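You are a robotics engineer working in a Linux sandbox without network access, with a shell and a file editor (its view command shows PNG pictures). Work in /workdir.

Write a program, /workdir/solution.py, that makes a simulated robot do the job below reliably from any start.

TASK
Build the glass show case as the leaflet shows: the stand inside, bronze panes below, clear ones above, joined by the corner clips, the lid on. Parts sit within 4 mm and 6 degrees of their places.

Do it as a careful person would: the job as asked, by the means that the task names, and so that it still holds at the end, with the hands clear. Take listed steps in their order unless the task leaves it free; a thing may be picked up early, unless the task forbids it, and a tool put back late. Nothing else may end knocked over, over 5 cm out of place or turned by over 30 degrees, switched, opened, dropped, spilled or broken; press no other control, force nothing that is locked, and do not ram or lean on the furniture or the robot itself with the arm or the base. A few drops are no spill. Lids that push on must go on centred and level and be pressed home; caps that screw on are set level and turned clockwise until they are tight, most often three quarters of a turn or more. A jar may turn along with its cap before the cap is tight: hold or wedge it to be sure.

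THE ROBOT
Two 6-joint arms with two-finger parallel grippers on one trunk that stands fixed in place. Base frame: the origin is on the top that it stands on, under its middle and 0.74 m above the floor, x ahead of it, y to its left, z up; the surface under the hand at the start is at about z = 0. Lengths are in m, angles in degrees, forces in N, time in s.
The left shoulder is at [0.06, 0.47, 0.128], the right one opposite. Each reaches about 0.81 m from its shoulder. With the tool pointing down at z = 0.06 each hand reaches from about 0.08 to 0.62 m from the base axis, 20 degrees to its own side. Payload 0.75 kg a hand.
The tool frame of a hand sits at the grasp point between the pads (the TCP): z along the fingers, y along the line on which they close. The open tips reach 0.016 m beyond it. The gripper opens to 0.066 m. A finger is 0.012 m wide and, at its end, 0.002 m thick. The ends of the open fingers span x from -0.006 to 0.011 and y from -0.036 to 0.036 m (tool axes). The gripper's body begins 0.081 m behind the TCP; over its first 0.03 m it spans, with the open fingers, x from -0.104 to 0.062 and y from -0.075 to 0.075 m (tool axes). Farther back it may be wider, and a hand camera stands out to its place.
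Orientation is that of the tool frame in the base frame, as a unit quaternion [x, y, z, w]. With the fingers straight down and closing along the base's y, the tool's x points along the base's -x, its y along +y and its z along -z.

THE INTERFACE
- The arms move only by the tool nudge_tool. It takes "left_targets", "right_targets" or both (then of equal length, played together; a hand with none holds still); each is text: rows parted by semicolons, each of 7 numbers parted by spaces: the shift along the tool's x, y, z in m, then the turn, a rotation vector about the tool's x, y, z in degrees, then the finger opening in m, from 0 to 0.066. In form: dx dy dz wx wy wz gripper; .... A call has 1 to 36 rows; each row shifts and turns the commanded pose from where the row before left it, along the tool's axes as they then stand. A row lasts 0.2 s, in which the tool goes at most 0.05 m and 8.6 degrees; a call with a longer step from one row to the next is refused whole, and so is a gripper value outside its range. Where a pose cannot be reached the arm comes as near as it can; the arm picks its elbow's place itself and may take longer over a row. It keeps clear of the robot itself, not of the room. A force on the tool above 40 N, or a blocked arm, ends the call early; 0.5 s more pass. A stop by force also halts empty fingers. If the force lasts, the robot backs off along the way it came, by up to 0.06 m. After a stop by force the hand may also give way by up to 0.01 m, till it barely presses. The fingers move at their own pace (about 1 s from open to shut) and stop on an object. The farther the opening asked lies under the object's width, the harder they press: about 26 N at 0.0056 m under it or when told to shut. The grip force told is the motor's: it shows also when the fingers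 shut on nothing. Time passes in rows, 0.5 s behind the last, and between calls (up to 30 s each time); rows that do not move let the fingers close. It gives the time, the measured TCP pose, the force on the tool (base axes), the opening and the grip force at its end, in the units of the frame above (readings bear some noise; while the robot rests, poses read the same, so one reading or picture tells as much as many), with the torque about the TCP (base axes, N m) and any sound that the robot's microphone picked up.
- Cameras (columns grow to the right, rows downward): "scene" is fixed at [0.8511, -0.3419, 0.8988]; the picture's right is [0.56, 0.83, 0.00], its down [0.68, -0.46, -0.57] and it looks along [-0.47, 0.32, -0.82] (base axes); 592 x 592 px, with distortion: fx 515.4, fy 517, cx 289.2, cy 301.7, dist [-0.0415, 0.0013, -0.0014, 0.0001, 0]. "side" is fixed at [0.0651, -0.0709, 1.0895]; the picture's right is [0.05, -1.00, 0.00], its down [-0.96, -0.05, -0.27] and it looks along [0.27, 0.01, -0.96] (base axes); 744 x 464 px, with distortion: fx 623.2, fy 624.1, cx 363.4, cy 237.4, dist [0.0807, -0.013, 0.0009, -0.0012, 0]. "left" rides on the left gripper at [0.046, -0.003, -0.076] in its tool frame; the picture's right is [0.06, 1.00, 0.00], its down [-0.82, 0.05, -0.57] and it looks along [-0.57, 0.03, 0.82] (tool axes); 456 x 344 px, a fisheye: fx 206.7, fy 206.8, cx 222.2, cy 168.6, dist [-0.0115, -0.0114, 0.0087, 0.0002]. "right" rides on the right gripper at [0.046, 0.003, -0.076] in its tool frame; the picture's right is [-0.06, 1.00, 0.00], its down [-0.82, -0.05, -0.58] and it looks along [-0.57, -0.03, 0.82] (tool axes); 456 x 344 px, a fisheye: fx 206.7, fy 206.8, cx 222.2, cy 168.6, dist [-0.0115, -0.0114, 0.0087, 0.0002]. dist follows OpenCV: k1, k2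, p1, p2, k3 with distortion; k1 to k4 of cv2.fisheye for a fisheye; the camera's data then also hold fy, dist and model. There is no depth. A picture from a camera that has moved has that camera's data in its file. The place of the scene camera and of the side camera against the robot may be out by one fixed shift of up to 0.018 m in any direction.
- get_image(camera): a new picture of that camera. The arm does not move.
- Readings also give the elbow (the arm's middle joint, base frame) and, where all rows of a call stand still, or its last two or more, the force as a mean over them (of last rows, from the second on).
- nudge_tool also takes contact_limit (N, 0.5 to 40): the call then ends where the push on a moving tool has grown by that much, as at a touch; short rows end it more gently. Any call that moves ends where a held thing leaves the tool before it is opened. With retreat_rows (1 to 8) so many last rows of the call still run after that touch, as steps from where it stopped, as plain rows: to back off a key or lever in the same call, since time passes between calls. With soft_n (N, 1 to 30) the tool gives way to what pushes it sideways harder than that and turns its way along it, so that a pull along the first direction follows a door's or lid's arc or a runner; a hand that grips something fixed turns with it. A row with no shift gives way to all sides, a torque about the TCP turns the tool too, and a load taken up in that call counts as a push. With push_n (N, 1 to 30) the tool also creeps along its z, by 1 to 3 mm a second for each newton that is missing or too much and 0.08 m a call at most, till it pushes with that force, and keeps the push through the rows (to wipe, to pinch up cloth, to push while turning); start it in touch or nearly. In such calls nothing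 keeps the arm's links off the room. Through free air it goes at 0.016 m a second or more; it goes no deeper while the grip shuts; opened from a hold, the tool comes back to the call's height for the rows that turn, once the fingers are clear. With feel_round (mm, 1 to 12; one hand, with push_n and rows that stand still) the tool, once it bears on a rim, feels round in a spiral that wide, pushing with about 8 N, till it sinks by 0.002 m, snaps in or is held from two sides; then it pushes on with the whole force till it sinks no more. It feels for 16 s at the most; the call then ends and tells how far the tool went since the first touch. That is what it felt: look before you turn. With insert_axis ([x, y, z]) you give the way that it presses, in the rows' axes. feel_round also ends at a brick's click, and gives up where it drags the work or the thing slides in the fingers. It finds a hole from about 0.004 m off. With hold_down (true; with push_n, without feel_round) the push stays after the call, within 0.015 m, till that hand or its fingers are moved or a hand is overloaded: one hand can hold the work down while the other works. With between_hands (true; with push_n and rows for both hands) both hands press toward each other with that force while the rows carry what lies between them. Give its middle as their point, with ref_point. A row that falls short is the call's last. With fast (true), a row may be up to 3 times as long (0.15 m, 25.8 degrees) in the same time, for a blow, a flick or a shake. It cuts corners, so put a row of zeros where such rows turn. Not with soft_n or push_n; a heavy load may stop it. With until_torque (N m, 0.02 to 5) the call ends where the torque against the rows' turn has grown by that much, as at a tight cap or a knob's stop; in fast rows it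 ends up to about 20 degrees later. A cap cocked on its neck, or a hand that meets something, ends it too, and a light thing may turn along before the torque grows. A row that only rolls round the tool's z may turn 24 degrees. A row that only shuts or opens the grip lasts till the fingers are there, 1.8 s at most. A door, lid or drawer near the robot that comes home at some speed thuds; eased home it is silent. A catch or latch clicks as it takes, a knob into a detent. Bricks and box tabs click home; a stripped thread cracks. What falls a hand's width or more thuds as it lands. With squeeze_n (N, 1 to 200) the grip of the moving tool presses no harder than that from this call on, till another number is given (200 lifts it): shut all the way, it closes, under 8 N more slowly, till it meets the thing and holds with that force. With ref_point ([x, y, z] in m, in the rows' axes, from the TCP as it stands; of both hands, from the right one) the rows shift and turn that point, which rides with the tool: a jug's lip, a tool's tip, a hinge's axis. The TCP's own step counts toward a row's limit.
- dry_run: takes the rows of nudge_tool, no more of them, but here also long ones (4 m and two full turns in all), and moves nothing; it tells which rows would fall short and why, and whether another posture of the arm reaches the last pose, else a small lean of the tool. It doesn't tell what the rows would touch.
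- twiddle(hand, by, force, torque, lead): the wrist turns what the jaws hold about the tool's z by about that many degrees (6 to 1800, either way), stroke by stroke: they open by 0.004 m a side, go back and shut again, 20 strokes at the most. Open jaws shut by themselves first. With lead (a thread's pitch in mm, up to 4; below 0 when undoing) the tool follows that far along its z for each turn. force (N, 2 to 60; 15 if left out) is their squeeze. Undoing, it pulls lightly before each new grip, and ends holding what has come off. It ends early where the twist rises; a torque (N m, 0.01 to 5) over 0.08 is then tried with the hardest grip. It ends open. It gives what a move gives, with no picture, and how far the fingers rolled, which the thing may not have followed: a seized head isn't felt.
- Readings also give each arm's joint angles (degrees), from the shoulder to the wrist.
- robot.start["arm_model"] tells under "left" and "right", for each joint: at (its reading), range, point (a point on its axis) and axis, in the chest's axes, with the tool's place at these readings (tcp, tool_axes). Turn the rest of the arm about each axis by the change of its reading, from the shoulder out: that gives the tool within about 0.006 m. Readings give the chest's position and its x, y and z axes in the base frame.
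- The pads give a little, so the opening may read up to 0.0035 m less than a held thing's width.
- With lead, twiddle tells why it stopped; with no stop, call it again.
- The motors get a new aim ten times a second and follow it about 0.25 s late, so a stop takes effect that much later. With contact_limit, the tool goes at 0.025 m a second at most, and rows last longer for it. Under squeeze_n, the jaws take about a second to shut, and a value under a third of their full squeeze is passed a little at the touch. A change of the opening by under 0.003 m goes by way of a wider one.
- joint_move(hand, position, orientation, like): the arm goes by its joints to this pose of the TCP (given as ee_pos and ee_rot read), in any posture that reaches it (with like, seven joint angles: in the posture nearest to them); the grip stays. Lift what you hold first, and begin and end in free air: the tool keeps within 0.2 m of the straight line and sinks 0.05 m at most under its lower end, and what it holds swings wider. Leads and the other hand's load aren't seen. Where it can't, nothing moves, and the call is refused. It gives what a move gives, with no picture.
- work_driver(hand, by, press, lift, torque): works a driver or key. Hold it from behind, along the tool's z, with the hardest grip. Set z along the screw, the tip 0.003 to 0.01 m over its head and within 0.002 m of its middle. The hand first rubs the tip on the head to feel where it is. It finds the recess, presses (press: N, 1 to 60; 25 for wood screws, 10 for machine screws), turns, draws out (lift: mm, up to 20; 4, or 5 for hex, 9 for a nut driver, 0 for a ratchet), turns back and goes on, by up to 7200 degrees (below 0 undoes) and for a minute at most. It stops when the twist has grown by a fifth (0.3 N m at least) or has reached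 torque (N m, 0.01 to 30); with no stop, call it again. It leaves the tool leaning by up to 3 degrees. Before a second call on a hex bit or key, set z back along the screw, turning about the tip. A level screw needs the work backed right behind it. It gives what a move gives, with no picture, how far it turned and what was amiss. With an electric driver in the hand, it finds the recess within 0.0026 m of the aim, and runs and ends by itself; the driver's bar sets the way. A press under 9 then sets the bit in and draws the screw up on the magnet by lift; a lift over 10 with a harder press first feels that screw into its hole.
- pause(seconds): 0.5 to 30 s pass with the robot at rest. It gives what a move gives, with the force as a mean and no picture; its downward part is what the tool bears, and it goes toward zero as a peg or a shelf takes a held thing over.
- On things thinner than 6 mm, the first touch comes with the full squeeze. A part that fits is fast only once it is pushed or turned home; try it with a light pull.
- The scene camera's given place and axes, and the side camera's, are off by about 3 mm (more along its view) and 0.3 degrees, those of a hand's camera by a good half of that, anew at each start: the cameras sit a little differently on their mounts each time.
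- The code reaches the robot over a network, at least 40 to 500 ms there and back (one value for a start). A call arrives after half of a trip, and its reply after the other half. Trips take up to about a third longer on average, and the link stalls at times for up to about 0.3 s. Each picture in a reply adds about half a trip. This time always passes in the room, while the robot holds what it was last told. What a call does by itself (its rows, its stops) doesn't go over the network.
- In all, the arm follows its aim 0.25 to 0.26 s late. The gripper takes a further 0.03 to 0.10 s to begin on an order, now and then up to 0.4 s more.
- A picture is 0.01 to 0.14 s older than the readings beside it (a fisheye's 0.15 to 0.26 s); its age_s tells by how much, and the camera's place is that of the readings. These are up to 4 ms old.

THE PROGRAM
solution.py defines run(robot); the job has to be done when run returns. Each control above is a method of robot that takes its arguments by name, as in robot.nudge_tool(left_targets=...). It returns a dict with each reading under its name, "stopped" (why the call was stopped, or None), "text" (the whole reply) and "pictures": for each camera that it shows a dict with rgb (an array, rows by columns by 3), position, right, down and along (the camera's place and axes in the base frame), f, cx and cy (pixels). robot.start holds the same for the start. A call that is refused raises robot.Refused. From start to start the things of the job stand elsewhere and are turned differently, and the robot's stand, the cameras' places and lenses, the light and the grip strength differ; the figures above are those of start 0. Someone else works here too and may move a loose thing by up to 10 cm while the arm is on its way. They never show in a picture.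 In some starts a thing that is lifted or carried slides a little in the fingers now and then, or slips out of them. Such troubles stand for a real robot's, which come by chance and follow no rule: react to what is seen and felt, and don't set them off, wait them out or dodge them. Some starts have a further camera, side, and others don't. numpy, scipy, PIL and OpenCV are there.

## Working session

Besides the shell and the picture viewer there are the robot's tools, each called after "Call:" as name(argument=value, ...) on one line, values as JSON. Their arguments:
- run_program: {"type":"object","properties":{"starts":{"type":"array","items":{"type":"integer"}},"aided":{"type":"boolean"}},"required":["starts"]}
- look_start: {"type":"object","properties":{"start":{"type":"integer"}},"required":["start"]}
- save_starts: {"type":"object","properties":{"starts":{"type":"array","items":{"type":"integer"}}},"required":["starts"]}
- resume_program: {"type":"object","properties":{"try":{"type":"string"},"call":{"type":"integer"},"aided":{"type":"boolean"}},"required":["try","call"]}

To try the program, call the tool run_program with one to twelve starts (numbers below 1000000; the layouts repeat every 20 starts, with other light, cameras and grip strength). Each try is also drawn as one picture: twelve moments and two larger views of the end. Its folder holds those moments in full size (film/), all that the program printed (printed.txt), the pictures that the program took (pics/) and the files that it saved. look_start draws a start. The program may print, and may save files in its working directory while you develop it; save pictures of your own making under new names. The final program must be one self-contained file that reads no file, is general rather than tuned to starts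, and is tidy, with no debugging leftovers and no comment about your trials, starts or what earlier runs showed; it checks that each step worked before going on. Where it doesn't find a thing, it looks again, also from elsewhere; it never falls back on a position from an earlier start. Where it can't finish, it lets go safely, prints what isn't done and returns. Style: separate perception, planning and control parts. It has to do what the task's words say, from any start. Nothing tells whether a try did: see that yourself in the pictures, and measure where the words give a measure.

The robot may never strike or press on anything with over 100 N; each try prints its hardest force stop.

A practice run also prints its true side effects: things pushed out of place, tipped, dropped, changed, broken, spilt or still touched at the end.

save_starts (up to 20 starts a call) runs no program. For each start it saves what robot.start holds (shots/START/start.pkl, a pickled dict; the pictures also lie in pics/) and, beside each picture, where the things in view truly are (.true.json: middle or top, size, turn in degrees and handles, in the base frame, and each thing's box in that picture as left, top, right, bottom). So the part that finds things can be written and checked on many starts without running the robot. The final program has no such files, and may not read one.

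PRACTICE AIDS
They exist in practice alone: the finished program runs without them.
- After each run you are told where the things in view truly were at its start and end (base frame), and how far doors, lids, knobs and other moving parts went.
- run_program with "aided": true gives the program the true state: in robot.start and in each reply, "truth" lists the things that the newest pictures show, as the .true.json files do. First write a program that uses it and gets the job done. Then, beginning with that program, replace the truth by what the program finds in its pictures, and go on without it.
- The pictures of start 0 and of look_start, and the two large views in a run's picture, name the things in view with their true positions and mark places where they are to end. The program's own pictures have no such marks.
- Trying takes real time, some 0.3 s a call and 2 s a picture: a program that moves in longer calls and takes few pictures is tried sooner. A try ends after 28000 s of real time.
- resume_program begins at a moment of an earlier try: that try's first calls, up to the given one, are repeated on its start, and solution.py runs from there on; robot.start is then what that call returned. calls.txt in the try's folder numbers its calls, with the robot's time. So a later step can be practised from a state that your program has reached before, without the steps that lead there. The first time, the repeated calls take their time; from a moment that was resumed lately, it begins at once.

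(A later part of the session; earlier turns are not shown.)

```bash
cd /workdir; cat src/55_search.py src/60_planning.py
```

```text
def ground_under(points):
    """The height of the board or the table under each point."""
    low, high = BENCH.RIM.min(0)[:2], BENCH.RIM.max(0)[:2]
    return BOARD_TOP * ((points[..., :2] > low) & (points[..., :2] < high)).all(-1)


def settled(shape, pose):
    """A pose that stands on z = 0, raised and tilted until it rests on the board, the table or both."""
    points = shape.body.at(pose).points
    feet = points[points[:, 2] < MM]
    feet = (feet + np.linspace(0, 1, 25)[:, None, None, None] * (feet[:, None] - feet)).reshape(-1, 3)
    heights, middle = ground_under(feet), feet.mean(0) * (1, 1, 0)
    if np.ptp(heights) == 0:
        return raised(pose, heights[0])
    rows = np.c_[(feet - middle)[:, :2], np.ones(len(feet))]
    along_x, along_y, height = linprog((0, 0, 1), -rows, -heights, bounds=[(-0.4, 0.4)] * 2 + [(0, None)]).x
    return raised(about(middle, motion(np.array([0, 0, 0, along_y, -along_x, 0]))), height) @ pose


class Clues:
    """What the colours in one picture tell about loose parts, where nothing known is in the way."""

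    PALETTE = np.array([GREY, TAN, GREEN, BROWN, BRASS], np.float32)
    IN_SHADE = np.array([(0.2, 0.05), (0.08, 0.01), (0, 0), (0, 0), (0, 0)], np.float32)
    STRIDE = 2

    def __init__(self, view, known):
        self.view, self.eye = view, view.pose[:3, 3]
        found, light = tints(view.smooth), view.smooth.mean(-1) + 10
        self.lightness = light / np.percentile(np.r_[light[np.linalg.norm(found - TAN, axis=-1) < 0.15], 160], 70)
        shade = np.clip(-np.log(self.lightness), -0.2, 1.1)[..., None, None]
        self.distances = np.linalg.norm(found[..., None, :] - self.PALETTE - shade * self.IN_SHADE, axis=-1)
        pixels = np.stack(np.meshgrid(*(np.arange(0.5, size, self.STRIDE) for size in view.size)), -1)
        rays = view.rays(pixels)
        self.floor = self.eye - rays * self.eye[2] / np.minimum(rays[..., 2:], -1e-3)
        self.open = (np.abs(self.floor[..., :2]) < BENCH.TABLE).all(-1) & view.inside(pixels)
        glaring = (view.smooth[::self.STRIDE, ::self.STRIDE, 1] + 10) / view.gains[1] > 255
        self.open &= ~(glaring & (ground_under(self.floor + rays * BOARD_TOP / np.minimum(rays[..., 2:], -1e-3)) > 0))
        if view.blockers is not None:
            self.cover(view.blockers.at(view.pose))
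        self.cover(known)

    def cover(self, body):
        self.open[self.open] = ~body.hides(self.eye, self.floor[self.open], 2 * MM)

    def evidence(self, shape):
        """For each pixel, from -1 to 1, whether it has the shape's colours; and whether it counts at all."""
        own = np.isin(self.PALETTE[:, 0], np.float32(shape.tints)[:, 0])
        margin = self.distances[..., ~own].min(-1) - self.distances[..., own].min(-1)
        counts = cv2.resize(self.open.astype(np.float32), tuple(self.view.size))
        return np.dstack([np.clip(np.minimum(margin, self.lightness - shape.darkest) / 0.1, -1, 1) * counts, counts])

    def on_level(self, evidence, points):
        pixels = self.view.project(points)
        return self.view.colours(pixels, evidence) * self.view.inside(pixels)[..., None]

    def shadow(self, body, centre, cell, half):
        """The body's outline as the camera sees it, on a square grid that lies level about a centre."""
        rays = body.points - self.eye
        points = self.eye + rays * (centre[2] - self.eye[2]) / np.minimum(rays[:, 2:], -1e-3)
        cells = np.rint(16 * np.clip((points - centre)[:, :2] / cell + half, -999, 999)).astype(np.int32)
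        image = np.zeros((2 * half + 1,) * 2, np.float32)
        for piece in np.split(cells, body.first_points[1:]):
            cv2.fillConvexPoly(image, cv2.convexHull(piece), 1, shift=4)
        return 0.5 * (image + cv2.erode(image, np.ones((3, 3))))


def level_grid(centre, cell, half_x, half_y):
    x, y = np.meshgrid(np.arange(-half_x, half_x + 1), np.arange(-half_y, half_y + 1))
    return centre + cell * np.stack([x, y, 0 * x], -1)


class Search:
    """Looks for loose parts of one shape in some pictures: first by colour, then by outline, then by edges."""

    HALF, RANGE = 45, 16
    CONVINCING = 0.42

    def __init__(self, sight, clues, shape):
        self.sight, self.shape, self.clues = sight, shape, clues
        self.evidence = [each.evidence(shape) for each in clues]
        self.cell = np.ptp(shape.body.points, axis=0).max() / 30

    def spots(self, count):
        """The places where most of the shape's colour is seen."""
        cell, foot = 4 * MM, self.shape.body.points[self.shape.body.at(self.shape.rests[0]).points[:, 2] < MM]
        points = level_grid(np.zeros(3), cell, *(BENCH.TABLE / cell).astype(int))
        points[..., 2] = ground_under(points) + 16 * MM
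        votes = sum(each.on_level(evidence, points) for each, evidence in zip(self.clues, self.evidence))
        votes = cv2.GaussianBlur(votes, (0, 0), 0.22 * np.ptp(foot[:, 0]) / cell)
        share = votes[..., 0] / (votes[..., 1] + 0.6)
        peaks = (share == cv2.dilate(share, np.ones((7, 7)))) & (share > -0.2) & (votes[..., 0] + votes[..., 1] > 0.5)
        return points[peaks][np.argsort(-share[peaks])[:count]]

    def patches(self, centre, half):
        grid = level_grid(centre, self.cell, half, half)
        return [each.on_level(evidence, grid) for each, evidence in zip(self.clues, self.evidence)]

    def outlines(self, pose, centre):
        solid = self.shape.solid.at(pose)
        return [each.shadow(solid, centre, self.cell, self.HALF) for each in self.clues]

    def overlap(self, pose):
        """The sum of the evidence within the shape's outlines, and the area of these outlines that counts."""
        centre = self.shape.body.at(pose).points.mean(0)
        pairs = zip(self.patches(centre, self.HALF), self.outlines(pose, centre))
        return sum((patch * outline[..., None]).sum((0, 1)) for patch, outline in pairs) / 30 ** 2

    def poses(self, spot):
        """Poses near a spot whose outlines cover most of the colour, the best first."""
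        patches = [np.ascontiguousarray(patch[..., 0]) for patch in self.patches(spot, self.HALF + self.RANGE)]
        levels = np.unique(ground_under(spot + 20 * self.cell * NORMALS))
        found = []
        for level, (rest, turns) in itertools.product(levels, zip(self.shape.rests, self.shape.turns)):
            scores, poses = [], []
            for yaw in np.arange(0, turns, 10) * DEG:
                flat = shift(*spot[:2], 0) @ turn(EZ, yaw) @ rest
                outlines = self.outlines(raised(flat, level), spot)
                total = sum(cv2.matchTemplate(patch, outline, cv2.TM_CCORR) for patch, outline in zip(patches, outlines))
                _, score, _, cells = cv2.minMaxLoc(total)
                scores.append(score)
                poses.append(shift(*(np.array(cells) - self.RANGE) * self.cell, 0) @ flat)
            for index in np.flatnonzero(scores == maximum_filter1d(scores, 5, mode="wrap")):
                steps = 3 * MM * np.r_[[np.zeros(3)], NORMALS][:1 if len(levels) == 1 else 5]
                found += [settled(self.shape, shift(*step) @ poses[index]) for step in steps]
        ranked = sorted(found, key=lambda pose: -self.overlap(pose)[0])[:30]
        return [pose for index, pose in enumerate(ranked)
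                if all(self.shape.apart(pose, other) > 6.5 * MM for other in ranked[:index])][:6]

    def judge(self, pose, area=None):
        """The merit of a pose, mostly from the share of its edges that are seen, and the pose fitted to these edges."""
        part, points = Part(self.shape, pose), self.shape.body.at(pose).points
        views = [each.view for each in self.clues if each.view.sees(points).any()] or [self.clues[0].view]
        found = self.sight.measure(views, {part: (pose, part.lying_spread(2.5))}, 14)[part]
        evidence, own_area = self.overlap(found.pose)
        points = self.shape.body.at(found.pose).points
        floating = points[:, 2].min() > ground_under(points).max() + 6 * MM
        colour = max(-0.5, evidence / (area or own_area + 0.05))
        return found.support * found.count / (found.count + 15) + 0.13 * colour - 0.2 * floating, found.pose

    def best(self):
        """The likeliest part that is not yet known, or None. A pose that led nowhere more than once counts less."""
        for spot in self.spots(5):
            poses = self.poses(spot)
            evidence, area = self.overlap(poses[0])
            if evidence > 0.15 * area + 0.1:
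                merits, poses = zip(*(self.judge(pose, area) for pose in poses))
                merits -= 0.07 * np.array([len(self.sight.world.forgotten_at(self.shape, pose)[1:]) for pose in poses])
                if merits.max() > self.CONVINCING:
                    return Part(self.shape, poses[merits.argmax()])
        return None


def standing_part(sight, views, shape):
    """A missing part that the pictures show in a place where it can be by now, or in a rack; or None."""
    world = sight.world
    places = world.open_places(shape) if BUILD_ORDER.index(shape) <= BUILD_ORDER.index(world.next_shape()) else []
    parts = [Part(shape, pose) for pose in places] + [Part(shape, pose, True) for pose in world.free_slots() if not shape.rests]
    spreads = [np.diag(2 * (shape.in_rack if part.racked else shape.slack)) for part in parts]
    findings = [(sight.measure(views, {part: (part.pose, spread)}, 14)[part], part) for part, spread in zip(parts, spreads)]
    for found, part in sorted(findings, key=lambda pair: -pair[0].support)[:1]:
        if found.support > 0.42 and found.count > 30:
            part.place, part.pose = None if part.racked else part.pose, found.pose
            return part
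    return None


def find_missing(sight, views):
    """Adds to the world those of the missing parts that the pictures show."""
    world = sight.world
    clues = [Clues(view, world.known()) for view in views]
    for shape in (LID, STAND, CLIP, BRONZE, CLEAR):
        while views and world.lacks(shape):
            part = (Search(sight, clues, shape).best() if shape.rests else None) or standing_part(sight, views, shape)
            if part is None:
                break
            world.add(part)
            for each in clues:
                each.cover(part.solid())
    if not world.lacking():
        world.unexplored = []


def confirm(sight, view, part):
    """The pose of a part that is about to be picked up, from a picture taken just above it; None if it is not there."""
    if part.shape.rests and part.level() < BOARD_TOP + 5 * MM:
        merit, pose = Search(sight, [Clues(view, sight.world.known([part]))], part.shape).judge(part.pose)
        return pose if merit > Search.CONVINCING or part.found_again else None
    found = sight.measure([view], {part: (part.pose, np.diag(part.shape.in_rack if part.racked else part.shape.slack))}, 14)[part]
    return found.pose if found.support > 0.35 else part.pose


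def measure_in_hand(sight, views, hand, others):
    """Fits a held part, and others with it. If it is not seen as it was taken, it has slid or turned between the pads."""
    part, tool = hand.part, views[0].pose @ inverse(hand.model.seat())
    hand.grasp(part, hand.grip, part.pose)

    def attempt(slid, turned, others):
        down = hand.tool()[2, :3] * (-1, 0, -1)
        pose = tool @ shift(*down * slid * MM) @ about(PAD, turn(EY, turned * DEG)) @ hand.hold
        return sight.measure(views, {part: (pose, hand.spread_of_part()), **others}, 16)

    findings = attempt(0, 0, others)
    if findings[part].support < part.shape.usual_support:
        slips = list(itertools.product((0, 6), (0, -8, 8, -17, 17, -28, 28, -42, 42)))
        supports = [attempt(*slip, {})[part].support - 0.07 * any(slip) for slip in slips]
        if np.argmax(supports) > 0:
            findings = attempt(*slips[np.argmax(supports)], others)
    return findings
# ======================================================================================
# Planning: postures and routes
# ======================================================================================

JOINT_TRAVEL = np.array([0.45, 0.45, 0.35, 0.2, 0.25, 0.12])
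EASY_LOW, EASY_HIGH = np.radians([-150, -95, 27, -160, 16, -166]), np.radians([150, 65, 165, 160, 119, 166])


def posture(hand, tool):
    """The joints for a tool pose, if they keep clear of the arm's limits and singularities; else None."""
    joints = hand.model.solve(tool)
    return joints if joints is not None and (joints > EASY_LOW).all() and (joints < EASY_HIGH).all() else None


def travel(one, other):
    return np.linalg.norm((one - other) * JOINT_TRAVEL, axis=-1)


class Room:
    """The free space for one hand, at one finger opening and with one load, among fixed obstacles."""

    MARGIN = 16 * MM
    ALLOWANCE = np.array([0, 4, 0, 4, 4, 4, 4, 4, 6, 6, 6]) * MM

    def __init__(self, hand, obstacles, width, load=None):
        self.hand, self.obstacles, self.width, self.load = hand, obstacles, width, load

    def gaps(self, joints):
        """The distances of the arm's and the load's pieces from the obstacles and from the arm itself."""
        links = self.hand.model.links(joints)
        limbs = union([TURRET.at(links[0])] + [limb.at(links[index]) for index, limb in LIMBS])
        gaps = [outline(links, self.width).gaps(self.obstacles) - self.ALLOWANCE[:, None], FRONT.at(links[6]).gaps(limbs) + 12 * MM]
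        if self.load is not None:
            gaps.append(self.load.at(links[6]).gaps(union([self.obstacles, limbs])))
        return np.concatenate([gap.ravel() for gap in gaps])

    def clearance(self, joints):
        return self.gaps(joints).min()

    def route(self, start, goal):
        """Joint waypoints from start to goal, by way of a lazily checked road map; None if there is no way."""
        ends = np.minimum(self.gaps(start), self.gaps(goal))
        needed = np.minimum(self.MARGIN, ends - 0.25 * np.abs(ends) - 0.5 * MM)
        downs = np.array([self.hand.arm.tool(joints)[2, :3] for joints in (start, goal)])
        sway = np.arccos(np.clip(downs[0] @ downs[1], -1, 1)) + 50 * DEG

        def free(joints):
            down = self.hand.arm.tool(joints)[2, :3]
            steady = self.load is None or np.arccos(np.clip(downs @ down, -1, 1)).sum() < sway
            return steady and (self.gaps(joints) > needed).all()

        @functools.lru_cache(maxsize=None)
        def passable(one, other):
            count = int(travel(nodes[one], nodes[other]) / 0.012) + 2
            shares = sorted(range(1, count), key=lambda k: -(k & -k))
            return all(free(nodes[one] + (nodes[other] - nodes[one]) * share / count) for share in shares)

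        nodes = [start, goal]
        for batch in ((), self.waypoints(start, goal), self.strays(start, goal)):
            nodes += [joints for joints in batch if joints is not None and free(joints)]
            path = shortest_path(travel(np.array(nodes)[:, None], np.array(nodes)) + 0.05, passable)
            if path is not None:
                return [nodes[index] for index in path[1:]]
        return None

    def drawn_back(self, joints, rise, pull):
        """The tool's pose in a posture, but higher and nearer to the shoulder."""
        model = self.hand.model
        tool = model.tool(joints)
        inward = unit((apply(model.base(), self.hand.arm.shoulder) - tool[:3, 3]) * (1, 1, 0))
        return shift(*(rise * EZ + pull * inward)) @ tool

    def waypoints(self, start, goal):
        for share, rise, pull in itertools.product((0, 1, 0.5, 0.25, 0.75), (0, 0.04, 0.09, 0.15, 0.23), (0, 0.06, 0.14, 0.24)):
            if rise + pull > 0:
                yield posture(self.hand, self.drawn_back(start + share * (goal - start), rise, pull))

    def strays(self, start, goal):
        random = np.random.default_rng(0)
        for _ in range(260):
            shares = np.clip(random.uniform(-0.4, 1.4) + random.normal(0, (0, 0, 0, 0.2, 0.2, 0.5)), 0, 1)
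            size = random.uniform(0.1, 1)
            tool = self.drawn_back(start + shares * (goal - start), *size * random.uniform((0, -0.05), (0.3, 0.25)))
            yield posture(self.hand, nudged(tool, size * random.normal(0, mm_deg(60, 60, 10, 12, 12, 20))))


def shortest_path(lengths, passable):
    """The nodes from node 0 to node 1; edges are only checked once they lie on the shortest way."""
    while True:
        before = dijkstra(lengths, indices=1, return_predecessors=True)[1]
        if before[0] < 0:
            return None
        path = [0]
        while path[-1] != 1:
            path.append(before[path[-1]])
        blocked = next((edge for edge in zip(path, path[1:]) if not passable(*sorted(edge))), None)
        if blocked is None:
            return path
        lengths[blocked] = lengths[blocked[::-1]] = 0


def tool_looking(eye, target, roll):
    """The tool pose whose camera lies at eye and sees the target just beyond the fingertips."""
    along = unit(target - eye)
    side = unit(np.cross(along, EZ + 0.01 * EX))
    rotation = np.c_[np.cross(side, along), side, along] @ rot(EZ, roll) @ rot(EY, 17 * DEG)
    return frame(rotation, eye) @ shift(-0.0465, 0, 0.0764)


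def vantages(hand, room, target, distances, elevations, turns=16):
    """Free postures from which the hand's camera looks at the target, each with the effort of going there."""
    for distance, elevation, k in itertools.product(distances, elevations, range(turns)):
        eye = target + distance * rot(EZ, 2 * np.pi * k / turns) @ rot(EY, -elevation * DEG) @ EX
        postures = (posture(hand, tool_looking(eye, target, roll * DEG)) for roll in (0, 90, 180, 270))
        efforts = [(travel(joints, hand.joints) + 0.12 * awkwardness(joints), joints) for joints in postures if joints is not None]
        yield from itertools.islice((way for way in cheapest_first(efforts) if room.clearance(way[1]) > room.MARGIN), 1)


def cheapest_first(ways):
    return sorted(ways, key=lambda way: way[0])
```

```bash
cd /workdir; cat src/65_choices.py src/70_control.py
```

```text
def awkwardness(joints):
    """How near a posture is to a stretched elbow and to the wrist's limits, where the arm is least exact."""
    elbow, twist, pitch, roll = np.degrees(joints[2:])
    excess = [(60 - elbow) / 20, (pitch - 103) / 15, (35 - pitch) / 15, (abs(roll) - 145) / 20, (abs(twist) - 120) / 30]
    return (np.maximum(excess, 0) ** 2).sum()


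def sameness(target, camera, others):
    """By what angle a camera looks at the target too much like the most similar of some other cameras."""
    sights = unit([target - pose[:3, 3] for pose in [camera, *others]])
    return np.maximum(0, 40 * DEG - np.arccos(np.clip(sights[1:] @ sights[0], -1, 1))).max(initial=0)


def watching(hand, room, hiders, points, doubts, unlike):
    """Postures from which the hand's camera best tells where some points lie, the best first.

    doubts: for each part that bears on the points its shape, its pose and the information that there is on the pose.
    """
    def cost(effort, joints):
        camera, variance = hand.model.camera(joints), 0
        for shape, pose, known in doubts:
            near = points[np.argsort(np.linalg.norm(points - shape.body.at(pose).points.mean(0), axis=1))]
            levers = swing(apply(inverse(pose), near if shape is doubts[0][0] else near[:1]))
            covariance = np.linalg.inv(known + hand.lens.information(camera, shape, pose, hiders))
            variance += np.einsum("nij,jk,nik,i->n", levers, covariance, levers, (1, 1, 0.3)).mean()
        return np.log(variance) + 0.4 * effort + 2 * sameness(points.mean(0), camera, unlike)

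    ways = vantages(hand, room, points.mean(0), (0.16, 0.2, 0.25, 0.31), (12, 25, 38, 52, 68))
    return [joints for _, joints in cheapest_first((cost(effort, joints), joints) for effort, joints in ways)]


Transfer = collections.namedtuple("Transfer", "cost hand grip goal final passing", defaults=(None,) * 5)
Passing = collections.namedtuple("Passing", "giver grip pose")
NO_WAY = Transfer(np.inf)
LIFT, STAND_OFF = 34 * MM, 42 * MM


def headroom(part_top, tool, width):
    """How far the hand must rise for its fingertips to clear a height."""
    return part_top + 14 * MM - apply(tool, fingers(round(width / MM)).points)[:, 2].min()


def opening_for(shape, grip):
    return min(WIDE_OPEN, grip.width + shape.play)


class Planner:
    """Chooses the hand, the grip and the goal for moving one part."""

    def __init__(self, world, hands, part):
        self.world, self.hands, self.part, self.shape = world, hands, part, part.shape
        self.obstacles = world.obstacles([part])
        self.known, self.barred = {}, []

    def strain(self, hand, grip, pose, carried):
        """The cost of reaching down to a part in this pose, and of holding it this much higher; inf if it cannot be."""
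        tool, opening = pose @ grip.tool, opening_for(self.shape, grip)
        key = (hand.side, grip.width, carried, (tool.round(4) + 0).tobytes())
            self.known[key] = np.inf
            low = posture(hand, tool) if tool[2, 2] < -0.3 and abs(tool[2, 1]) < 0.2 else None
            if low is not None:
                rise = max(carried, headroom(apply(pose, self.shape.body.points)[:, 2].max(), tool, opening))
                high = posture(hand, raised(tool, rise))
                room = Room(hand, self.obstacles, opening)
                clearance = -1 if high is None else min(room.clearance(low), room.clearance(high))
                if clearance > 2 * MM:
                    lean = np.arccos(min(1, -tool[2, 2]))
                    self.known[key] = awkwardness(low) + (4 * MM / clearance) ** 2 + 0.7 * lean ** 2 + 0.2 * awkwardness(high)

    def carried(self, final):
        """How high over its goal the part arrives."""
        return self.shape.depth + 29 * MM if final else LIFT

    def holds(self, pose=None):
        """The ways in which the part can be taken where it is, or in another pose; each a cost, a hand and a grip."""
        if pose is None and self.part.holder is not None:
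            return [(0, self.part.holder, self.part.holder.present_grip())]
        pose = self.part.pose if pose is None else pose
        ways = [(self.strain(hand, grip, pose, LIFT) + self.reluctance(hand, grip, pose), hand, grip)
                for hand in self.hands for grip in self.shape.grips]
        return cheapest_first(way for way in ways if way[0] < np.inf)

    def reluctance(self, hand, grip, pose):
        """The cost of reaching across the case, and of grips like those that led nowhere."""
        across = pose[1, 3] * hand.arm.shoulder[1] < 0
        alike = [np.inf if grip is way.grip else 0.4 for way in self.barred + self.part.failures if way.hand is hand]
        return 1.2 * across + sum(alike)

    def has_route(self, transfer):
        hand, grip = transfer.hand, transfer.grip
        start = raised(self.part.pose, LIFT) if transfer.passing is None else transfer.passing.pose
        start = hand.joints if hand is self.part.holder else posture(hand, start @ grip.tool)
        goal = posture(hand, raised(transfer.goal @ grip.tool, self.carried(transfer.final)))
        return Room(hand, self.obstacles, grip.width, self.shape.body.at(inverse(grip.tool))).route(start, goal) is not None

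    def best(self, holds, poses, final):
        """The best way from one of the holds to one of the poses, however the part is turned in it."""
        best, goals = NO_WAY, [pose @ twin for pose in poses for twin in self.shape.twins]
        for cost, hand, grip in holds:
            if 0.6 * cost < best.cost:
                for goal in goals:
                    total = 0.6 * cost + self.strain(hand, grip, goal, self.carried(final))
                    if total < best.cost:
                        best = Transfer(total, hand, grip, goal, final)
        return best

    def direct(self, place, pose=None):
        return self.best(self.holds(pose), [place], True)

    def free_spots(self):
        """Where the part could be set down, the best first."""
        radius = max(np.linalg.norm(self.shape.body.at(rest).points[:, :2], axis=1).max() for rest in self.shape.rests)
        others = union([self.world.known([self.part]), BENCH.walls])
        shoulders = np.array([apply(hand.model.base(), hand.arm.shoulder)[:2] for hand in self.hands])
        spots = []
        for x, y in corners(np.arange(-0.2, 0.33, 0.02), np.arange(-0.54, 0.55, 0.02)):
            reach = np.linalg.norm(shoulders - (x, y), axis=1).min()
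            if 0.2 < reach < 0.48:
                column = cylinder(radius / MM + 8, 0, 60, 8).at(shift(x, y, 0))
                heights, room = ground_under(column.points), column.gaps(others).min()
                if np.ptp(heights) == 0 and room > 8 * MM:
                    way = np.linalg.norm(self.part.pose[:2, 3] - (x, y))
                    spots.append((abs(reach - 0.32) + 0.2 * way - 2 * min(room, 0.06) - heights[0], x, y, heights[0]))
        chosen = []
        for _, *spot in sorted(spots):
            if all(np.linalg.norm(np.subtract(spot, other)) > 0.07 for other in chosen):
                chosen.append(spot)
        return chosen[:4]

    def resting_poses(self, spot):
        """Poses in which the part could be left at a spot, each with the index of its rest."""
        return [(index, shift(*spot) @ turn(EZ, yaw * DEG) @ rest)
                for index, (rest, turns) in enumerate(zip(self.shape.rests, self.shape.turns)) for yaw in range(0, turns, 20)]

    def regrip(self, place):
        """A way to set the part down so that it can then be built in, or at least lies more nearly right."""
        holds, best = self.holds(), NO_WAY
        now = len(self.shape.rests) - 1 if self.part.holder else self.part.rest()
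        for spot in self.free_spots():
            for index, pose in self.resting_poses(spot):
                first = self.best(holds[:40], [pose], False) if index <= min(now, 1) else NO_WAY
                if first.cost < best.cost:
                    after = min(self.direct(place, pose).cost, 8 + 4 * index if index < now else np.inf)
                    best = min(best, first._replace(cost=first.cost + after), key=lambda way: way.cost)
            if best.cost < 5:
                break
        return best

    def put_away(self):
        """A way to be rid of the held part: into a free slot of a rack, or down on a free spot."""
        poses = [pose for spot in self.free_spots() for index, pose in self.resting_poses(spot) if index < 2] \
            if self.shape.rests else self.world.free_slots()
        return self.best(self.holds(), poses, False)

    def relay(self, place):
        """A way for one hand to bring the part and pass it in mid-air to the other, which builds it in."""
        def hand_at(grip):
            return union([fingers(round(opening_for(self.shape, grip) / MM)), PALM]).at(grip.tool)

        onward = [self.best([(self.reluctance(hand, grip, np.eye(4)), hand, grip)], [place], True)
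                  for hand in self.hands for grip in self.shape.grips]
        pairs = [(way.cost + 0.6 * cost, way, giver, grip) for way in onward if way.cost < np.inf
                 for cost, giver, grip in self.holds()
                 if giver is not way.hand and hand_at(grip).gaps(hand_at(way.grip)).min() > 9 * MM]
        for cost, way, giver, grip in cheapest_first(pairs)[:6]:
            pose = self.meeting([(giver, grip), (way.hand, way.grip)])
            if pose is not None:
                return way._replace(cost=cost + 2, passing=Passing(giver, grip, pose))
        return NO_WAY

    def meeting(self, grips):
        """A pose in mid-air in which both hands can hold the part, and can draw back from it; or None."""
        ways = []
        for x, y, z, yaw in corners((-0.15, -0.05, 0.05, 0.15), (-0.1, 0, 0.1), (0.1, 0.18, 0.26), range(0, 360, 15)):
            pose = shift(x, y, z) @ turn(EZ, yaw * DEG)
            postures = [[posture(hand, pose @ grip.tool @ shift(0, 0, -back)) for back in (0, STAND_OFF)] for hand, grip in grips]
            if all(joints is not None for pair in postures for joints in pair):
                ways.append((sum(awkwardness(joints) for pair in postures for joints in pair) + z + (abs(x) < 0.1), pose, postures))
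        for _, pose, postures in cheapest_first(ways):
            arms = [outline(hand.model.links(pair[0]), 0.02) for (hand, _), pair in zip(grips, postures)]
            clear = [Room(hand, self.obstacles, 0.03).clearance(joints) for (hand, _), pair in zip(grips, postures) for joints in pair]
            if min(*clear, self.shape.body.at(pose).gaps(self.obstacles).min()) > 25 * MM and arms[0].gaps(arms[1]).min() > 8 * MM:
                return pose
        return None


def choose(world, hands, parts):
    """Which of some parts of one shape to move next, and how."""
    shape = parts[0].shape
    planners, places = [Planner(world, hands, part) for part in parts], world.open_places(shape)
    for _ in range(10):
        ways = [[planner.direct(place) for place in places] for planner in planners]
        costs = np.minimum([[way.cost for way in row] for row in ways], 20)
        pairs = list(zip(*linear_sum_assignment(costs)))
        row, column = min(pairs, key=lambda pair: (costs[pair] > 10, pair[1] if isinstance(shape, Pane) else costs[pair]))
        way, planner = ways[row][column], planners[row]
        if way.cost > 6 or len(planner.barred) > 1:
            detour = planner.regrip(places[column]) if shape.rests else planner.relay(places[column])
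            way = min(way._replace(cost=way.cost + 5 * len(planner.barred)), detour, key=lambda each: each.cost)
        if way.hand is None or planner.has_route(way):
            return planner.part, way
        planner.barred.append(way)
    return planner.part, NO_WAY
# ======================================================================================
# Control
# ======================================================================================

class Lag:
    """How far an arm's joints stay off their aims; it is learnt on the way.

    For each joint the terms are: a constant, sag under weight, friction, and friction that grows with weight.
    """

    USUAL = np.radians([(0, 0, 0.15, 0), (-0.17, -0.2, 0.42, 0.13), (0, -0.13, 0.1, 0.08),
                        (0, -0.7, 0.11, 0), (0, -0.6, 0.13, 0), (0, -0.5, 0.13, 0)])
    SPREAD = np.radians([(0.03, 0, 0.05, 0), (0.15, 0.1, 0.2, 0.08), (0.15, 0.06, 0.15, 0.06),
                         (0.04, 0.3, 0.04, 0), (0.04, 0.3, 0.04, 0), (0.04, 0, 0.04, 0)])
    NOISE = np.radians([0.12, 0.16, 0.22, 0.2, 0.25, 0.2])

    def __init__(self, arm):
        self.arm, self.terms, self.covariance = arm, self.USUAL, self.SPREAD[..., None] ** 2 * np.eye(4)

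    def factors(self, joints, heading):
        weight = self.arm.weight(joints)
        return np.stack(np.broadcast_arrays(1, weight, heading, heading * np.abs(weight)), 1)

    def aim_for(self, joints, heading=0):
        """What the motors must be told for the joints to stop at these angles when they come with this heading."""
        return joints + (self.factors(joints, heading) * self.terms).sum(1)

    def learn(self, aim, joints, heading, moved):
        factors = self.factors(joints, heading) * moved[:, None]
        leverage = np.einsum("jab,jb->ja", self.covariance, factors)
        gain = leverage / ((leverage * factors).sum(1) + self.NOISE ** 2)[:, None]
        self.terms = self.terms + gain * np.clip(aim - self.aim_for(joints, heading), -1.2 * DEG, 1.2 * DEG)[:, None]
        self.covariance = self.covariance - gain[..., None] * leverage[:, None] + (0.12 * self.SPREAD[..., None]) ** 2 * np.eye(4)


class Hand:
    """One arm with its gripper: sends it along joint paths, making up for sag and friction."""

    WAIST, SHOULDER, ELBOW, ROLL = np.eye(6)[[0, 1, 2, 5]]

    def __init__(self, robot, side, base, hands):
        self.robot, self.side, self.hands = robot, side, hands
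        self.arm = Arm(side, robot.start)
        self.model = Calibration(self.arm, base)
        self.part = self.hold = self.grip = None
        self.read(robot.start)
        self.aim, self.opening = self.joints, WIDE_OPEN
        self.heading, self.lag = np.zeros(6), Lag(self.arm)
        self.lens = View(robot.start["pictures"][side])
        self.lens.blockers = self.in_own_sight(WIDE_OPEN)

    def read(self, reply):
        self.joints, self.width = self.arm.read(reply), reply[self.side + "_width"]
        self.carry()

    def carry(self):
        if self.part is not None and self.part.holder is self:
            self.part.pose = self.tool() @ self.hold

    def tool(self):
        return self.model.tool(self.joints)

    def outline(self, joints=None):
        links = self.model.links(self.joints if joints is None else joints)
        return union([outline(links, self.width), TURRET.at(links[0])])

    def in_own_sight(self, width):
        """The parts of the hand that its camera sees, in the camera's frame."""
        return union([fingers(round(width / MM)), RAIL]).at(inverse(self.model.seat()))

    def grasp(self, part, grip, pose):
        """Notes that a part, at about this pose, is in the hand; the pads let it only slide and turn between them."""
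        pad, actual = grip.tool @ shift(*PAD), inverse(pose) @ self.tool() @ shift(*PAD)
        if part.shape.round_grip:
            pad = turn(EZ, np.arctan2(actual[1, 1], actual[0, 1]) - np.arctan2(pad[1, 1], pad[0, 1])) @ pad
        slip = motion_of(inverse(pad) @ actual) * (1, 0, 1, 0, 1, 0)
        self.part, self.grip, self.hold = part, grip, inverse(pad @ motion(slip) @ shift(*-PAD))
        part.holder, part.racked = self, False
        self.carry()

    def feels(self, grip):
        """Whether the opening is that of fingers shut on a part with this grip."""
        return max(MM, grip.width - 4.5 * MM) < self.width < grip.width + 2.5 * MM

    def has_lost_part(self):
        return self.part is not None and self.part.holder is self and self.width < MM

    def off_centre(self):
        """How far the pads hold the part from the planned point."""
        return np.linalg.norm(apply(inverse(self.hold), PAD) - apply(self.grip.tool, PAD))

    def close_on(self, part, grip, error=np.eye(4)):
        """Shuts the fingers on a part; error is how this hand's reckoning differs from that of the part's pose."""
        opening, pose = self.opening, error @ part.pose
        self.set_opening(0, 2)
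        if not self.feels(grip):
            self.set_opening(opening)
            raise Trouble(f"the fingers missed the {part.shape.name}")
        self.grasp(part, grip, pose)

    def release(self, play):
        if self.part is not None and self.part.holder is self:
            self.part.holder = None
        self.part = None
        self.set_opening(max(self.opening, self.width + 2 * MM + play))

    def spread_of_part(self):
        return spread_about(self.part.pose, self.tool() @ shift(*PAD), self.part.shape.in_hand)

    def present_grip(self):
        return Grip(inverse(self.hold), self.grip.width)

    def take_reply(self, reply):
        for hand in self.hands:
            hand.read(reply)

    def synchronise(self):
        """Sets the commanded pose, which the rows build on, to a known one where the hand stands."""
        aim = self.lag.aim_for(self.joints)
        pose = self.arm.tool(aim)
        like = np.insert(np.degrees(aim * self.arm.signs), 2, 0)
        try:
            self.take_reply(self.robot.joint_move(hand=self.side, position=pose[:3, 3].tolist(), like=like.tolist(),
                                                  orientation=Rotation.from_matrix(pose[:3, :3]).as_quat().tolist()))
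        except self.robot.Refused:
            aim = self.joints
        self.aim, self.heading = aim, np.zeros(6)

    def send(self, aims):
        """Plays one row for each aim."""
        for first in range(0, len(aims), 36):
            poses = [self.arm.tool(aim) for aim in [self.aim] + aims[first:first + 36]]
            steps = [motion_of(inverse(one) @ other) / np.repeat([1, DEG], 3) for one, other in zip(poses, poses[1:])]
            rows = "; ".join(" ".join(f"{value:.7f}" for value in [*step, self.opening]) for step in steps)
            try:
                reply = self.robot.nudge_tool(**{self.side + "_targets": rows})
            except self.robot.Refused as refusal:
                self.synchronise()
                raise Trouble(f"the {self.side} arm refused a move: {refusal}") from refusal
            self.aim = aims[first:first + 36][-1]
            self.take_reply(reply)
            if reply["stopped"] or "out of reach" in reply["text"]:
                for hand in self.hands if reply["stopped"] else [self]:
                    hand.synchronise()
                raise Trouble(f"the {self.side} arm: {reply['stopped'] or 'out of reach'}")
            for hand in self.hands:
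                if hand.has_lost_part():
                    raise Trouble(f"the {hand.part.shape.name} slipped out of the {hand.side} hand")

    def play(self, path, free):
        """Goes through postures, one for each row; in free air it learns how far the joints fall short."""
        aims, run = [], np.zeros(6)
        for before, joints in zip([self.joints] + path, path):
            step = joints - before
            run = step + run * (run * step >= 0)
            self.heading = np.clip(self.heading + step / (0.06 * DEG), -1, 1)
            aims += [self.lag.aim_for(each, self.heading) for each in ((joints,) if aims else (before, joints))]
        self.send(aims + aims[-1:])
        if free:
            self.lag.learn(self.aim, self.joints, self.heading, np.abs(run) > 0.5 * DEG)

    def follow(self, waypoints):
        """Goes through joint waypoints in free air, easing in and out at each."""
        path = [self.joints]
        for waypoint in waypoints:
            path += self.leg(path[-1], waypoint)
        self.play(path[1:], True)

    def leg(self, start, end):
        """Rows between two postures that keep well within what a row may move."""
        count = 1
        while True:
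            shares = np.linspace(0, 1, count + 1)
            shares = shares - 0.6 * np.sin(2 * np.pi * shares) / (2 * np.pi) * min(1, 6 / count)
            path = [start + share * (end - start) for share in shares]
            poses = [self.arm.tool(joints) for joints in path]
            steps = np.array([offset(one, other) for one, other in zip(poses, poses[1:])])
            excess = (np.linalg.norm(steps.reshape(-1, 2, 3), axis=2) / (0.036, 7.5 * DEG)).max()
            if excess <= 1:
                return path[1:]
            count = max(count + 1, int(count * excess))

    def glide(self, tools, pace=4 * MM, free=False):
        """Goes in straight lines through tool poses."""
        path = []
        for before, tool in zip([self.tool()] + tools, tools):
            step = offset(before, tool)
            count = int(max(np.linalg.norm(step[:3]), 0.1 * np.linalg.norm(step[3:])) / pace) + 1
            path += [self.model.solve(nudged(before, step * share / count)) for share in range(1, count + 1)]
        if any(joints is None for joints in path):
            raise Trouble(f"the {self.side} arm cannot reach that far")
        self.play(path, free)

    def reach(self, tools, tolerance, pace=6 * MM):
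        """Glides through tool poses in free air, and once or twice more to the last while the pads are not there."""
        self.glide(tools, pace, True)
        if np.linalg.norm(self.misses(tools[-1], PAD)) > tolerance + 9 * MM:
            raise Trouble(f"something is in the way of the {self.side} hand")
        for _ in range(2):
            if np.linalg.norm(self.misses(tools[-1], PAD)) > tolerance:
                self.glide(tools[-1:], pace, True)

    def misses(self, tool, points, joints=None):
        """How far points of the tool frame are from where they would be at a tool pose."""
        return apply(tool, points) - apply(self.model.tool(self.joints if joints is None else joints), points)

    def nearest(self, tool, points):
        """The joints that bring points of the tool frame nearest to their goals while the elbow stays as it is."""
        joints, moving = self.joints.copy(), self.ELBOW == 0
        weights = 1 / (np.array([0.15, 0.15, 0.6]) * MM * np.sqrt(len(points)))
        for _ in range(3):
            jacobian = np.kron(np.eye(2), self.model.base()[:3, :3]) @ self.arm.jacobian(joints)[:, moving]
            rows = weights[:, None] * swing(points @ tool[:3, :3].T) @ jacobian
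            wanted = np.r_[(self.misses(tool, points, joints) * weights).ravel(), offset(self.model.tool(joints), tool)[3:] / DEG]
            joints[moving] += np.linalg.lstsq(np.r_[rows.reshape(-1, 5), jacobian[3:] / DEG], wanted, rcond=None)[0]
        return joints

    def astray(self, tool, points):
        """How far sideways of their goals a stroke of the shoulder alone would take the points."""
        goal = self.nearest(tool, points)
        stroked = self.joints + self.SHOULDER * (goal - self.joints)
        return np.linalg.norm(self.misses(self.model.tool(goal), points, stroked)[:, :2], axis=1).max()

    def line_up(self, tool, points, tolerance):
        """Sets the wrist and waist so that a stroke of the shoulder alone takes the points to their goals.

        Shoulder and elbow have much friction and rest meanwhile. The wrist takes no small steps, so it gets a jolt.
        """
        trim, light = np.zeros(6), 1 - self.SHOULDER - self.ELBOW
        for attempt in range(4):
            if self.astray(tool, points) < tolerance * (1 + 0.2 * attempt):
                return
            step = light * (self.nearest(tool, points) - self.joints)
            self.heading = self.ROLL + self.WAIST * np.clip(self.heading + step / (0.03 * DEG), -1, 1)
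            goal = self.joints + step
            aim = self.lag.aim_for(goal, self.heading * (1 - 0.5 * self.WAIST)) + trim
            self.send([aim - 5 * DEG * self.ROLL] + [aim] * 3)
            trim = 0.5 * trim + 0.4 * light * np.clip(goal - self.joints, -0.4 * DEG, 0.4 * DEG)

    def stroke(self, height, point):
        """Lowers a point of the tool frame to a height with the shoulder alone."""
        now, lower = (apply(self.model.tool(self.joints + step * self.SHOULDER), point)[2] for step in (0, DEG))
        angle = (height - now) / (lower - now) * DEG
        taken_up = self.aim + self.SHOULDER * (self.lag.aim_for(self.joints, 1) - self.aim)
        self.send([taken_up + share * angle * self.SHOULDER for share in (0, 0.3, 0.6, 0.85, 1, 1)])
        self.heading = np.where(self.SHOULDER, 1, self.heading)

    def set_opening(self, opening, rows=1):
        self.opening = float(np.clip(opening, 0, WIDE_OPEN))
        self.send([self.aim] * rows)
```

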